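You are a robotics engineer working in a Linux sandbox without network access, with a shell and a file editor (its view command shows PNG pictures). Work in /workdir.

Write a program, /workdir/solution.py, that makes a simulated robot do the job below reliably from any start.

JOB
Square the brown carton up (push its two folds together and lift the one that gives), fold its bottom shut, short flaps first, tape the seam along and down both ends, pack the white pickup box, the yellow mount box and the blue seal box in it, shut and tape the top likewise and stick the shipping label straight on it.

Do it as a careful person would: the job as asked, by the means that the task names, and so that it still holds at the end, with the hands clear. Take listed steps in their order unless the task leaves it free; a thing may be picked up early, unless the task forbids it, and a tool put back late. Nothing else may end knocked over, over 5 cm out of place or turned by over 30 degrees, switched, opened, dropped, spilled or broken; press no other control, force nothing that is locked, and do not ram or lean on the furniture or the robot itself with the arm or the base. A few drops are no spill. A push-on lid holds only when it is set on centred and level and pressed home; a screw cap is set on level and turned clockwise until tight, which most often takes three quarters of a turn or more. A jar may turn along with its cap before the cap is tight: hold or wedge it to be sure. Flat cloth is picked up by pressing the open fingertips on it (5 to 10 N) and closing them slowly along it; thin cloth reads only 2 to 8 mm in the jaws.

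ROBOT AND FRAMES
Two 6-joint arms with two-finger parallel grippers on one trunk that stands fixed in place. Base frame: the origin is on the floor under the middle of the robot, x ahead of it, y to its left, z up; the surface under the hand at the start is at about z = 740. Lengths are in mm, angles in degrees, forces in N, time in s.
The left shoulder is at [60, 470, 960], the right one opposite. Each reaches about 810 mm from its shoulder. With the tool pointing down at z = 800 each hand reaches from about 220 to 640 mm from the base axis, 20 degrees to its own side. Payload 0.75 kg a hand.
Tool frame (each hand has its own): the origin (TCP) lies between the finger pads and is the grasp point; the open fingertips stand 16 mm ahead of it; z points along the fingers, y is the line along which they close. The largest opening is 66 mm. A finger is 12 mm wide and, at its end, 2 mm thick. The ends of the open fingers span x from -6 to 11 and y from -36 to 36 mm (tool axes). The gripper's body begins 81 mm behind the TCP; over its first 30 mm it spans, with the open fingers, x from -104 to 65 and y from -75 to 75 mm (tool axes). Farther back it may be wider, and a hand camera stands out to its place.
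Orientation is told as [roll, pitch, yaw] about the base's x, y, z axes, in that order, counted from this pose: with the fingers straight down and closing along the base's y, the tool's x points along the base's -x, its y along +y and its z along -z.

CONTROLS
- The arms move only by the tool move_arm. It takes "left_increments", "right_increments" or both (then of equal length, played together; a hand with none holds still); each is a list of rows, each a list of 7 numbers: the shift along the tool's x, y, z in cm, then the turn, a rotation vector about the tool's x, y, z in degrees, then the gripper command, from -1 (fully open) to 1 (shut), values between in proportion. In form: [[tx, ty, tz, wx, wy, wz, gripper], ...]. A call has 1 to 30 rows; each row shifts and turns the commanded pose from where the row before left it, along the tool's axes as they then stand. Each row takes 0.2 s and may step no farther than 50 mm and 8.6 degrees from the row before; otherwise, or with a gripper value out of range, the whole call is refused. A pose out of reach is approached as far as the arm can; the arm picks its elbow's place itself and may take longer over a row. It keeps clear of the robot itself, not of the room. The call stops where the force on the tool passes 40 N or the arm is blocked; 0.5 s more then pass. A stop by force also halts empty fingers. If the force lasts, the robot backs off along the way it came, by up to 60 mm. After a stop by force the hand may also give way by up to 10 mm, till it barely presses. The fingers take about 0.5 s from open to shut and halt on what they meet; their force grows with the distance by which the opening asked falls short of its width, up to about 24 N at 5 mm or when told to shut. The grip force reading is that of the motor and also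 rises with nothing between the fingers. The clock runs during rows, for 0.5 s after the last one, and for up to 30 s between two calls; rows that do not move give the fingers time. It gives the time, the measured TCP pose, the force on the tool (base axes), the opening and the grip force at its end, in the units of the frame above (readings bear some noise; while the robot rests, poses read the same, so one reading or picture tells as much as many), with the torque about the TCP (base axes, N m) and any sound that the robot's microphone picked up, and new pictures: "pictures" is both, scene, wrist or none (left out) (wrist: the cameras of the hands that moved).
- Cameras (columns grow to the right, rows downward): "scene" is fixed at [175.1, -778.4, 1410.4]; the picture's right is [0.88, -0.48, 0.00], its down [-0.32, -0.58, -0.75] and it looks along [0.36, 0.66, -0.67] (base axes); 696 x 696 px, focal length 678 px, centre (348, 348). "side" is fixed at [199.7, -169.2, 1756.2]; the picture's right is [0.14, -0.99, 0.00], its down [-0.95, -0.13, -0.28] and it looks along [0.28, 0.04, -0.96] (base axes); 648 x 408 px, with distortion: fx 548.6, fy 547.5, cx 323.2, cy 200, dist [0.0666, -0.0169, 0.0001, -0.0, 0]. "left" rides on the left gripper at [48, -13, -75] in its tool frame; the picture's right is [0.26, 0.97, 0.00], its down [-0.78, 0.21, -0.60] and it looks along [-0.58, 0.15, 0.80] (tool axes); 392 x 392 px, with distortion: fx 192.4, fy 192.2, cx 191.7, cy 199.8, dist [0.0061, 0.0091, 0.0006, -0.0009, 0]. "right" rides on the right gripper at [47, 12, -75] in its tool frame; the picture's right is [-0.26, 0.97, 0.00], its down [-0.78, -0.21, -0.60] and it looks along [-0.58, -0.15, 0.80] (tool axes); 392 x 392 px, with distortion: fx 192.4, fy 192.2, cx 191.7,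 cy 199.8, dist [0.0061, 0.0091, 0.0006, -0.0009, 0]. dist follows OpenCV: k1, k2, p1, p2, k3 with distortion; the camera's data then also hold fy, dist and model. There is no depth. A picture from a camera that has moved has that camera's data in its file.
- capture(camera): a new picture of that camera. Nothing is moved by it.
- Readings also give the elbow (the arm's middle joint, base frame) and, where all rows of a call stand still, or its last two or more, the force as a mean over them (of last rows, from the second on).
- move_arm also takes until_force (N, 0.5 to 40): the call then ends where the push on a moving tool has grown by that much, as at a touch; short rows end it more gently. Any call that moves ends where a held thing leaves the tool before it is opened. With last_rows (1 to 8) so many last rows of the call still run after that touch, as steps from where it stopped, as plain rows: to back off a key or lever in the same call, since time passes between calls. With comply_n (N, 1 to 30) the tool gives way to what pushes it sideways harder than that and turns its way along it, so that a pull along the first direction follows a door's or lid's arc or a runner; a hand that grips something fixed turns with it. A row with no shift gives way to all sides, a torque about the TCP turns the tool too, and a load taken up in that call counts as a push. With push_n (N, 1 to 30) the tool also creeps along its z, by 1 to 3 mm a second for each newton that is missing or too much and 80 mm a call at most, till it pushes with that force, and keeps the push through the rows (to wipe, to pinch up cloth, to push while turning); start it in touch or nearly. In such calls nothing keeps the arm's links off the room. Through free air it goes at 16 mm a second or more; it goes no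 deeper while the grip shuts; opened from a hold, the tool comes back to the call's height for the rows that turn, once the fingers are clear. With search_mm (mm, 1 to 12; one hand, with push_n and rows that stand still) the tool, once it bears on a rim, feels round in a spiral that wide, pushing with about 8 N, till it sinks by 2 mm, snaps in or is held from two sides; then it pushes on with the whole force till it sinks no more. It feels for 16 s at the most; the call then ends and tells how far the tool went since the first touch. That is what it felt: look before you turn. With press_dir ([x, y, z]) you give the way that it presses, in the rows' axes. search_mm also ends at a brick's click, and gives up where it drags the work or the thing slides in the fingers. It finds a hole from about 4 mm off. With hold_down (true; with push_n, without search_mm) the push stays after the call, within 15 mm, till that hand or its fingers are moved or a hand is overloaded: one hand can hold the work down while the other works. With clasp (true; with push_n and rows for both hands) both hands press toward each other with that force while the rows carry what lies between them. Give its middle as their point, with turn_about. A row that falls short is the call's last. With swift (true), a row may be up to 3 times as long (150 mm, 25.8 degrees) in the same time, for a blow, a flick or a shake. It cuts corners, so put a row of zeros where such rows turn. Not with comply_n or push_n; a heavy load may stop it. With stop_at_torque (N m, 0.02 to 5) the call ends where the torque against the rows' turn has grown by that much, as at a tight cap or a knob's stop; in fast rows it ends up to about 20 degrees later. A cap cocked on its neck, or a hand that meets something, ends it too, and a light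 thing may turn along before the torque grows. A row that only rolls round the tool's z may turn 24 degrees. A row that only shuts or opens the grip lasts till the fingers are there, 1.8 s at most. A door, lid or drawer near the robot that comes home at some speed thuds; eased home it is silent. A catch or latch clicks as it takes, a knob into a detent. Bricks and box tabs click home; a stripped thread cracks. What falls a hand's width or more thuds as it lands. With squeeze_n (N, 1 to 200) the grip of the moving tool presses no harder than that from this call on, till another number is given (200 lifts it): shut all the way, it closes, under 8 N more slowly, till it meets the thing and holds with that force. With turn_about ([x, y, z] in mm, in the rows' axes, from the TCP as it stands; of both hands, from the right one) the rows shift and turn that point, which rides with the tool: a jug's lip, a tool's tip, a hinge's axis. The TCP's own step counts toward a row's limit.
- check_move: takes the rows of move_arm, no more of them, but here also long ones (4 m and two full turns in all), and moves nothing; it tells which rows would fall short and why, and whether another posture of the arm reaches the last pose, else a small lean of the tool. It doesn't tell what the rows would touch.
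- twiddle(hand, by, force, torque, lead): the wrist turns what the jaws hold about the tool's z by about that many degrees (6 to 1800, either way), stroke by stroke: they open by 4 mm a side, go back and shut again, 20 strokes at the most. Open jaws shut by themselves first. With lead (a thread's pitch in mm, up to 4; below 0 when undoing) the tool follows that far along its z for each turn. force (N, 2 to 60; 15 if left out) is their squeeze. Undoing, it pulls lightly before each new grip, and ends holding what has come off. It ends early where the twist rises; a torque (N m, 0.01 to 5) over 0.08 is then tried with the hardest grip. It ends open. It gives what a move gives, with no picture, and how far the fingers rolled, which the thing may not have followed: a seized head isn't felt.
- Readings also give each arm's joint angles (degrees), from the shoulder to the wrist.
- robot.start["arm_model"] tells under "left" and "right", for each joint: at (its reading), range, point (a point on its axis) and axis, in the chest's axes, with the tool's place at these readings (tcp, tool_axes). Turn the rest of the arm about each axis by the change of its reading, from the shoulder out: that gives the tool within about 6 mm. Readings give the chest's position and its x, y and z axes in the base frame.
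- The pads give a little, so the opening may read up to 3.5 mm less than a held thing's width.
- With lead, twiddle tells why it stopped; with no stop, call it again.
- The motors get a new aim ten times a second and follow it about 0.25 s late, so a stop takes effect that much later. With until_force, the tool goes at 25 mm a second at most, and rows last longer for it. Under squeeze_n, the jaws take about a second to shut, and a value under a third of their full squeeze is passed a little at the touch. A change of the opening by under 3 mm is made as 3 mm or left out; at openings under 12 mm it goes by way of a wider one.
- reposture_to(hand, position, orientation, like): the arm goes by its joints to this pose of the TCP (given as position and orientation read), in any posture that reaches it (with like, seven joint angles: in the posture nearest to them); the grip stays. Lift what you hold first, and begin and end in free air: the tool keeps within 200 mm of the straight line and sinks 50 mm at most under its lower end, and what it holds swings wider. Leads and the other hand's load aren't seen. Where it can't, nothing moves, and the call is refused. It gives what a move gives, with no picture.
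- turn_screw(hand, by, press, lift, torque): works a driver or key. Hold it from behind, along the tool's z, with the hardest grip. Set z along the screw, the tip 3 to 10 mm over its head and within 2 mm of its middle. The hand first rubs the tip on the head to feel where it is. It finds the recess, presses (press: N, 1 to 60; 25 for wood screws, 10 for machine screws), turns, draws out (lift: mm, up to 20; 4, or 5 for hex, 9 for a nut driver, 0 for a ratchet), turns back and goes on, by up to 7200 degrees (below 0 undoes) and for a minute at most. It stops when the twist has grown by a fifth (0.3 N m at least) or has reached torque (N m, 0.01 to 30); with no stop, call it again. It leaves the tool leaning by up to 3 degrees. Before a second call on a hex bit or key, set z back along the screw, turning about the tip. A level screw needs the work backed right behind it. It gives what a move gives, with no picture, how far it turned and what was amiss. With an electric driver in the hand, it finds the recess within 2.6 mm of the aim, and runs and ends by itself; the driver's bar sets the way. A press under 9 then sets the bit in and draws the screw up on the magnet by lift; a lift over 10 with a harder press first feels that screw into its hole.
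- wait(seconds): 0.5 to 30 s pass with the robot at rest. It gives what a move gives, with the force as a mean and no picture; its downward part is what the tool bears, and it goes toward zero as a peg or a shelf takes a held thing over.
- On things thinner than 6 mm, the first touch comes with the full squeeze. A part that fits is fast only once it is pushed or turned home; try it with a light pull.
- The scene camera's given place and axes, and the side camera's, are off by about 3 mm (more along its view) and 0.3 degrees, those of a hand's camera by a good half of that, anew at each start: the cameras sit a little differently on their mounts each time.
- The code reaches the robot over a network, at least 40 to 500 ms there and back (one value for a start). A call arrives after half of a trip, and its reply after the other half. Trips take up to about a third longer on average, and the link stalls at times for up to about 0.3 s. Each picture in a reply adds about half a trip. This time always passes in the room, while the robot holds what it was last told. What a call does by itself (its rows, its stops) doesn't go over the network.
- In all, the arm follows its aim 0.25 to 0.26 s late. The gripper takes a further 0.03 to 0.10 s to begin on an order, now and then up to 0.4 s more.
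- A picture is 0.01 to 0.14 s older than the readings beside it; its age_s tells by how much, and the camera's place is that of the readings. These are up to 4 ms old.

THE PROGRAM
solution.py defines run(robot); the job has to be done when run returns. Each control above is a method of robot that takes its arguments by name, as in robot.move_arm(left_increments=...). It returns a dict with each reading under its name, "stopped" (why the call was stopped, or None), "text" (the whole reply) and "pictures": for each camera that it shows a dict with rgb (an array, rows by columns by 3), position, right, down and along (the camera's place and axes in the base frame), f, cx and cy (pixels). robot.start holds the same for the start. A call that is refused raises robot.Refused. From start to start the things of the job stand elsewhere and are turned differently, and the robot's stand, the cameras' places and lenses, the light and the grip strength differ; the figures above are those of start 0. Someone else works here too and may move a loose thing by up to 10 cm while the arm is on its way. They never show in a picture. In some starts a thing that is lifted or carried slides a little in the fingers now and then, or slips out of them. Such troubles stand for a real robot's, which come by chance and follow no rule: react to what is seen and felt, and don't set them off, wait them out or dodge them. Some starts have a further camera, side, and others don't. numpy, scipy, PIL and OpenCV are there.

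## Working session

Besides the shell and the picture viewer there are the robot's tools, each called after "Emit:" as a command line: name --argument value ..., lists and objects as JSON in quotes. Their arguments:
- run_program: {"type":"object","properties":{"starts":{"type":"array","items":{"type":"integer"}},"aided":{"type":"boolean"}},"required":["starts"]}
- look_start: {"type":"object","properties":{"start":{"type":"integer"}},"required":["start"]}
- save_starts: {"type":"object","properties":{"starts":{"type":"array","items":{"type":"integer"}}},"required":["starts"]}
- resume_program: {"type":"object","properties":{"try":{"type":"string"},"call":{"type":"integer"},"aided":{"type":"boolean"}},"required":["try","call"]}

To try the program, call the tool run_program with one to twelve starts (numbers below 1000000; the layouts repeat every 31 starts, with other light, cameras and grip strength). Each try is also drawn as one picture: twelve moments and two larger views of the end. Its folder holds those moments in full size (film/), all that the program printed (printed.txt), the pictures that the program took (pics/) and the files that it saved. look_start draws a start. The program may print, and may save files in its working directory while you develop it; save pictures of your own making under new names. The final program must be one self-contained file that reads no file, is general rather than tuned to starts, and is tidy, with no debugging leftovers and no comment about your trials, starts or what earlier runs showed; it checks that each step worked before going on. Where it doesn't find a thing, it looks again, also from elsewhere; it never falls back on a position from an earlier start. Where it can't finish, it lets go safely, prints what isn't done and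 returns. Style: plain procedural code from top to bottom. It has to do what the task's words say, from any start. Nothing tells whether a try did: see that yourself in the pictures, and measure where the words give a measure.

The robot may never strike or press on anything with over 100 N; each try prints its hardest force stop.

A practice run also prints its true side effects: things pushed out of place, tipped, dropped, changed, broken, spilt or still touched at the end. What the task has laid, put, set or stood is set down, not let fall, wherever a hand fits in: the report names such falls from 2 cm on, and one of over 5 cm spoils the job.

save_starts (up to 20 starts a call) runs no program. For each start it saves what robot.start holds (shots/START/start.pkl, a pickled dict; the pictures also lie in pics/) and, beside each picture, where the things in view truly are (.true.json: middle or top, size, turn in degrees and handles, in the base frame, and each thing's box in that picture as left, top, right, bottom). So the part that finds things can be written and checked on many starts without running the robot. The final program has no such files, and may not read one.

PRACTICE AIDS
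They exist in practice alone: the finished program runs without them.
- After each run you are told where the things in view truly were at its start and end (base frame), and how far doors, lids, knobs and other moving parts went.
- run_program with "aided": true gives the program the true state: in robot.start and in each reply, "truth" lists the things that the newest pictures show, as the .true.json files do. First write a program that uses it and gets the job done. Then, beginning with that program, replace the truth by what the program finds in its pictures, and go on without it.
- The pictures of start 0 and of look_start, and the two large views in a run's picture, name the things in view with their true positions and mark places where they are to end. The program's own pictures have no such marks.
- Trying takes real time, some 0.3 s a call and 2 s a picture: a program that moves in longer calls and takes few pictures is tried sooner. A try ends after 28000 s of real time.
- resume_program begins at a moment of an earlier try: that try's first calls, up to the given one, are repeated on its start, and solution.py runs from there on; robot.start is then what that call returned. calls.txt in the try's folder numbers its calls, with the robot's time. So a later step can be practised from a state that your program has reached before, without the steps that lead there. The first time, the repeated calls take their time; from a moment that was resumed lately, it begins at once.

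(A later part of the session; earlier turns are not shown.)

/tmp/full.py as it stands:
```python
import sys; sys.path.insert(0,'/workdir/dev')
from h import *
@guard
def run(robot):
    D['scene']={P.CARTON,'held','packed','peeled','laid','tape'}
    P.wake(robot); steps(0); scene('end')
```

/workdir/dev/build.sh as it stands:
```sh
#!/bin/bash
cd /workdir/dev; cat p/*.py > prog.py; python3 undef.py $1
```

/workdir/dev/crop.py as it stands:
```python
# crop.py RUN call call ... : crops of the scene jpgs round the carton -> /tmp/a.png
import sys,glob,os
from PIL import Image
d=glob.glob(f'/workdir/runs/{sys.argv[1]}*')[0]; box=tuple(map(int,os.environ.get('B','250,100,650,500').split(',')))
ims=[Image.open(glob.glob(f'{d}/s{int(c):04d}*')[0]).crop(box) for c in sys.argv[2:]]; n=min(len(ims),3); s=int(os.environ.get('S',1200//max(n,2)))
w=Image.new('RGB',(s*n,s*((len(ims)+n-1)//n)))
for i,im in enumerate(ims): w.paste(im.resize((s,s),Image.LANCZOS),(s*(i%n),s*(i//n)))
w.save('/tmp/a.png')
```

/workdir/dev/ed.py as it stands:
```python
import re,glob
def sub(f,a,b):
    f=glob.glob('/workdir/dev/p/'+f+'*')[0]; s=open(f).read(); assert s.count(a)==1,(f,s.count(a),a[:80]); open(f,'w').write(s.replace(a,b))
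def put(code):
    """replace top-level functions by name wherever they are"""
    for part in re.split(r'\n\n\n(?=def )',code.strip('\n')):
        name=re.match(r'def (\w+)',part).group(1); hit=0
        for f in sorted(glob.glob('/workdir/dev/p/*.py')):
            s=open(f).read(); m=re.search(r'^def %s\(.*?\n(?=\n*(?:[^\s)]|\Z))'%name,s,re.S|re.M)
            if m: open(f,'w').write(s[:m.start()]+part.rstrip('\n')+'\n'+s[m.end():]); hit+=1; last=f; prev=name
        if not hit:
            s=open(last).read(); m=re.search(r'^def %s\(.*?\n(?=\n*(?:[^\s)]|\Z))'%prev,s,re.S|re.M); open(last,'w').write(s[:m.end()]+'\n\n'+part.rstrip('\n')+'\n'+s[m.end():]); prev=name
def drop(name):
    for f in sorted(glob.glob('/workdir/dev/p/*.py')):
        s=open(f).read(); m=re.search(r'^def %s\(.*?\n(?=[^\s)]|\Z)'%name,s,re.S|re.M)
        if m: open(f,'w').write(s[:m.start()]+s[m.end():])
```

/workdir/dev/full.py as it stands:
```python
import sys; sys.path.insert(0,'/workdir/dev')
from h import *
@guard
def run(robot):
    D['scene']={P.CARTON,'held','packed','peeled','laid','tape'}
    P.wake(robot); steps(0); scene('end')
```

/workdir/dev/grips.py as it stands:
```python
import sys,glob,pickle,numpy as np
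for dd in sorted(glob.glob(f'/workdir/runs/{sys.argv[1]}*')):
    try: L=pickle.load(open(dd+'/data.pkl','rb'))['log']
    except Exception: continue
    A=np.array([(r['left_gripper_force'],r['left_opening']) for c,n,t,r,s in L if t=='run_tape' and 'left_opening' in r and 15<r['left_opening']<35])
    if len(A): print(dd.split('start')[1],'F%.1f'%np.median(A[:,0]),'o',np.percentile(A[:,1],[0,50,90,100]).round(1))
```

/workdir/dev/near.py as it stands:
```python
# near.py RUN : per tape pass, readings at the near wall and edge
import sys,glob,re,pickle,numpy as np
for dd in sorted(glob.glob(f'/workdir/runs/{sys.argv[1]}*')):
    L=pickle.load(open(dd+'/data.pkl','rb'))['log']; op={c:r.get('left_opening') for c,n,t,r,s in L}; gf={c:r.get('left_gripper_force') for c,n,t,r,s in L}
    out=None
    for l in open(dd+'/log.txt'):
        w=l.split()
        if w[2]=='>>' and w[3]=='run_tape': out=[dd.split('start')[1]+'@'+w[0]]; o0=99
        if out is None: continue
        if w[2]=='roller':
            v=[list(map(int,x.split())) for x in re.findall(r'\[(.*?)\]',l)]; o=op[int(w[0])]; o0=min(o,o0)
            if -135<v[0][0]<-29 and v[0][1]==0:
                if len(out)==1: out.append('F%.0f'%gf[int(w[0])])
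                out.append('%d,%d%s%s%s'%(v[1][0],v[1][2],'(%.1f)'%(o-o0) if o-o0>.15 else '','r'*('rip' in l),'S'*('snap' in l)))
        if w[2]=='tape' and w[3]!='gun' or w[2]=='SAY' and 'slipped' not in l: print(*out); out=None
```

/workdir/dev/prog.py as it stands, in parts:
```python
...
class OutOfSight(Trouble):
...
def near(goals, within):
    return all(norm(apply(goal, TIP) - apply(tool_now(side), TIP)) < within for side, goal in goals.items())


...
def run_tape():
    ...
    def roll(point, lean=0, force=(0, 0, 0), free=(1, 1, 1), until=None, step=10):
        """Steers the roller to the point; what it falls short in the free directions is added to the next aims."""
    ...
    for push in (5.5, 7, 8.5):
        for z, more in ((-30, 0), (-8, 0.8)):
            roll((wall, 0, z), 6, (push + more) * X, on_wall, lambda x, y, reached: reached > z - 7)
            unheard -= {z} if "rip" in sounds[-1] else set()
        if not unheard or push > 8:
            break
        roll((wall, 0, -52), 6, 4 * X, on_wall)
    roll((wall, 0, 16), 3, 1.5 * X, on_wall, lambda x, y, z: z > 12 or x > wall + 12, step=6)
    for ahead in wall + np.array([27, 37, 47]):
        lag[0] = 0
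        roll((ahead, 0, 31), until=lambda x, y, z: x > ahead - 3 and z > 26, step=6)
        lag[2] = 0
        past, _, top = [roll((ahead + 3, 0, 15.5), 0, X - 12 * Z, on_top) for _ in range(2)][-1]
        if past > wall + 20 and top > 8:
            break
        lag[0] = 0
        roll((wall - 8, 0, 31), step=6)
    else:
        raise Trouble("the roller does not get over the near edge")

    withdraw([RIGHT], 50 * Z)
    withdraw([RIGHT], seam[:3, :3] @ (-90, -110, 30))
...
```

Emit:
resume_program --try "088_start5" --call 384 --aided true

```text
start 5: the program ran to its end; ended at 912 s after 90 calls; force stops 0; side effects: pack gun is still touched; picture: runs/089_start5/film.png
truly, at the start (base frame, mm): white pickup box middle [364.0, -401.0, 757.0], turned 100.0 degrees; brown carton inside top [415.0, -75.0, 818.0], turned -90.0 degrees; yellow mount box middle [383.0, 258.0, 760.0], turned -71.0 degrees; blue seal box middle [341.0, 111.0, 755.0], turned -126.0 degrees; shipping label middle [490.0, -450.0, 815.0], turned -90.0 degrees; brown carton left bottom flap middle [375.0, -40.0, 748.0], turned to 0.0 degrees (shut 90.0, open 0.0); brown carton back bottom flap middle [371.0, -225.0, 751.0], turned to 0.0 degrees (shut 90.0, open 0.0); brown carton front bottom flap middle [371.0, -75.0, 742.0], turned to 0.0 degrees (shut 90.0, open 0.0); brown carton right bottom flap middle [375.0, -260.0, 744.0], turned to -0.0 degrees (shut 90.0, open 0.0); brown carton left wall middle [460.0, -40.0, 748.0], turned to 2.0 degrees (shut 90.0, open 0.0); brown carton back wall middle [460.0, -225.0, 751.0], turned to 178.0 degrees (shut 90.0, open 0.0); brown carton right wall middle [460.0, -260.0, 744.0], turned to 2.0 degrees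 (shut 90.0, open 0.0); red tape gun middle [524.0, 231.0, 769.0], turned -80.0 degrees; brown carton left top flap middle [545.0, -40.0, 748.0], turned to 0.0 degrees (shut 90.0, open 0.0); brown carton back top flap middle [549.0, -225.0, 751.0], turned to 0.0 degrees (shut 90.0, open 0.0); brown carton right top flap middle [545.0, -260.0, 744.0], turned to -0.0 degrees (shut 90.0, open 0.0)
truly, at the end (base frame, mm): brown carton middle [332.0, 62.0, 866.0], turned -135.0 degrees; white pickup box middle [367.0, -504.0, 757.0], turned 145.0 degrees; brown carton inside top [386.0, 8.0, 911.0], turned -135.0 degrees; yellow mount box middle [391.0, 337.0, 760.0], turned -28.0 degrees; blue seal box middle [331.0, 438.0, 755.0], turned -126.0 degrees; shipping label middle [490.0, -450.0, 815.0], turned -90.0 degrees; brown carton right bottom flap middle [333.0, -48.0, 913.0], turned to 90.0 degrees (shut 90.0, open 0.0); red tape gun middle [553.0, 170.0, 1107.0], turned -141.0 degrees; brown carton back bottom flap middle [409.0, -24.0, 917.0], turned to 90.3 degrees (shut 90.0, open 0.0); brown carton front bottom flap middle [359.0, 35.0, 917.0], turned to 90.3 degrees (shut 90.0, open 0.0); brown carton right wall middle [305.0, -74.0, 866.0], turned to 87.4 degrees (shut 90.0, open 0.0); brown carton back wall middle [436.0, -51.0, 866.0], turned to 92.6 degrees (shut 90.0, open 0.0); brown carton left bottom flap middle [435.0, 59.0, 913.0], turned to 90.0 degrees (shut 90.0, open 0.0); brown carton right top flap middle [305.0, -74.0, 782.0], turned to -0.1 degrees (shut 90.0, open 0.0); brown carton left wall middle [463.0, 85.0, 866.0], turned to 87.4 degrees (shut 90.0, open 0.0); brown carton back top flap middle [436.0, -50.0, 778.0], turned to 1.1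 degrees (shut 90.0, open 0.0)
truly, parts that move: brown carton left bottom flap turns from 90 (shut) to 0 (open) degrees: 0 at the start, -0.4 to 101 on the way, 90 at the end; brown carton back bottom flap turns from 90 (shut) to 0 (open) degrees: 0 at the start, 0 to 90.3 on the way, 90.3 at the end; brown carton front bottom flap turns from 90 (shut) to 0 (open) degrees: 0 at the start, -3.9 to 90.3 on the way, 90.3 at the end; brown carton right bottom flap turns from 90 (shut) to 0 (open) degrees: -0 at the start, -1 to 102.7 on the way, 90 at the end; brown carton left wall turns from 90 (shut) to 0 (open) degrees: 2 at the start, 2 to 135 on the way, 87.4 at the end; brown carton back wall turns from 90 (shut) to 0 (open) degrees: 178 at the start, 45 to 178 on the way, 92.6 at the end; brown carton right wall turns from 90 (shut) to 0 (open) degrees: 2 at the start, 2 to 135 on the way, 87.4 at the end; brown carton left top flap turns from 90 (shut) to 0 (open) degrees: 0 at the start, 0 to 0 on the way, 0 at the end
```

```bash
cd /workdir/dev; W=120 ./l 089 . 70 | cut -d' ' -f1,3-;  B=200,50,696,546 S=700 python3 crop.py 089 $(ls ../runs/089_start5/s*taped* | sed 's/.*s0//;s/_.*//')
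```

```text
==
384 >> run_tape
384 >> pick tape gun left
388 tape gun [553 299 -51] 2 err [0 5 0]
393 tape gun [553 300 -51] 2 err [0 6 0]
403 r [11 190 -43]  TRUE [16 139 -39] l-2 tilt 105 o21.8 K [-0 3]
405 r [11 115 -46]  TRUE [17 109 -46] l-3 tilt 89 o21.8 K [-0 1]
407 r [11 110 -46]  TRUE [18 111 -45] l-3 tilt 87 o21.8 K [0 1]
409 r [-2 119 -39]  TRUE [2 121 -39] l-2 tilt 88 o21.8 K [0 1]
411 r [-57 115 41]  TRUE [-50 117 42] l-3 tilt 88 o21.8 K [0 1]
413 r [-161 2 42]  TRUE [-155 5 42] l3 tilt 87 o21.8 K [0 1]
415 r [-156 1 -43]  TRUE [-151 4 -43] l3 tilt 87 o21.8 K [0 1]
417 r [-144 -1 -54]  TRUE [-139 3 -55] l3 tilt 87 o21.8 K [0 1]
419 r [-122 -4 -52]  TRUE [-120 -0 -53] l5 tilt 87 o22.1 K [0 1]
421 r [-125 -1 -35]  TRUE [-120 -1 -37] l7 tilt 88 o23.1 K [0 1]
423 r [-127 -2 -8] rip TRUE [-122 -1 -9] l9 tilt 88 o23.4 K [0 1]
425 r [-127 -1 -47]  TRUE [-121 -1 -50] l8 tilt 88 o23.4 K [0 1]
427 r [-129 -0 -35] rip TRUE [-122 2 -36] l9 tilt 87 o23.8 K [0 1]
429 r [-132 -2 -7] rip, rip TRUE [-122 3 -11] l10 tilt 85 o24.4 K [0 1]
431 r [-109 4 26]  TRUE [-105 1 22] l-1 tilt 90 o21.8 K [0 1]
433 r [-95 5 27]  TRUE [-91 1 23] l-2 tilt 89 o21.8 K [0 1]
435 r [-94 -4 19] rip TRUE [-85 -4 16] l-4 tilt 89 o22.1 K [0 1]
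437 r [-92 1 18] rip TRUE [-81 -4 16] l-4 tilt 90 o22.1 K [0 1]
441 r [-14 -2 19] rip, rip TRUE [-5 -6 15] l0 tilt 90 o22.1 K [0 -0]
443 r [40 -1 20] rip TRUE [44 -5 15] l8 tilt 90 o21.8 K [0 -0]
445 r [86 0 19] rip, rip TRUE [85 -3 14] l14 tilt 90 o21.8 K [0 -0]
452 r [91 3 18]  TRUE [89 -2 13] l28 tilt 90 o21.8 K [0 1]
454 r [90 1 16] rip TRUE [84 -3 12] l60 tilt 90 o21.8 K [0 1]
456 r [112 -0 13] rip TRUE [104 -6 11] l76 tilt 90 o21.8 K [0 1]
458 r [122 -1 11]  TRUE [115 -7 10] l86 tilt 90 o21.8 K [0 1]
460 r [135 -1 -12]  TRUE [129 -6 -19] l83 tilt 90 o21.8 K [1 1]
462 r [133 1 -31] rip TRUE [128 1 -36] l80 tilt 91 o22.8 K [1 1]
464 r [132 -2 -32]  TRUE [129 -0 -41] l78 tilt 92 o22.8 K [1 1]
466 r [133 -1 -55] rip TRUE [128 2 -60] l78 tilt 91 o23.1 K [1 1]
468 r [151 2 -53]  TRUE [150 6 -60] l58 tilt 90 o23.1 K [1 1]
470 r [171 1 -32]  TRUE [187 6 -45] l33 tilt 89 o23.1 K [1 1]
471 heard snap
472 r [192 0 53] snap TRUE [209 6 41] l28 tilt 88 o23.1 K [1 1]
474 scene taped true [384 5 -135] z866 sk87 bB90 fB90 lB90 rB90
474 end, real 310 s, cpu 5
```

View /tmp/a.png

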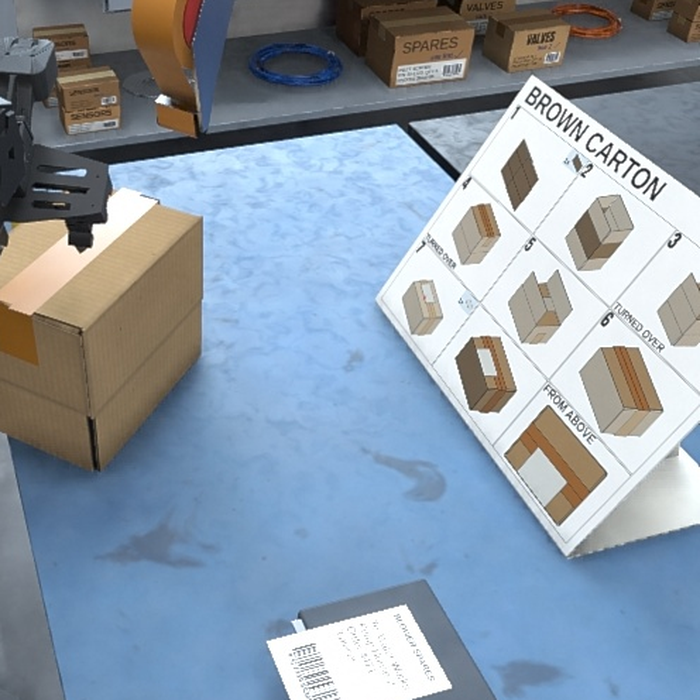

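```bash
cd /workdir/dev; cat > /tmp/e.py <<'E'
from ed import *
sub('7_','np.array([27, 37, 47])','np.array([25, 35, 45])')
sub('7_','roll((ahead + 3, 0, 15.5)','roll((ahead + 2, 0, 15.5)')
sub('7_','if past > wall + 20 and top > 8','if past > wall + 19 and top > 8')
E
PYTHONPATH=. python3 /tmp/e.py; ./build.sh; cp full.py ../solution.py
time ./dall; cp -r p ../bak/p_090
```

```text
ok: 0 1 4 5 7 8 9 10 11 12 15 16 20 21 22 23 24 25 26 28 30
real	3m39.773s
user	7m14.497s
sys	0m0.360s
```

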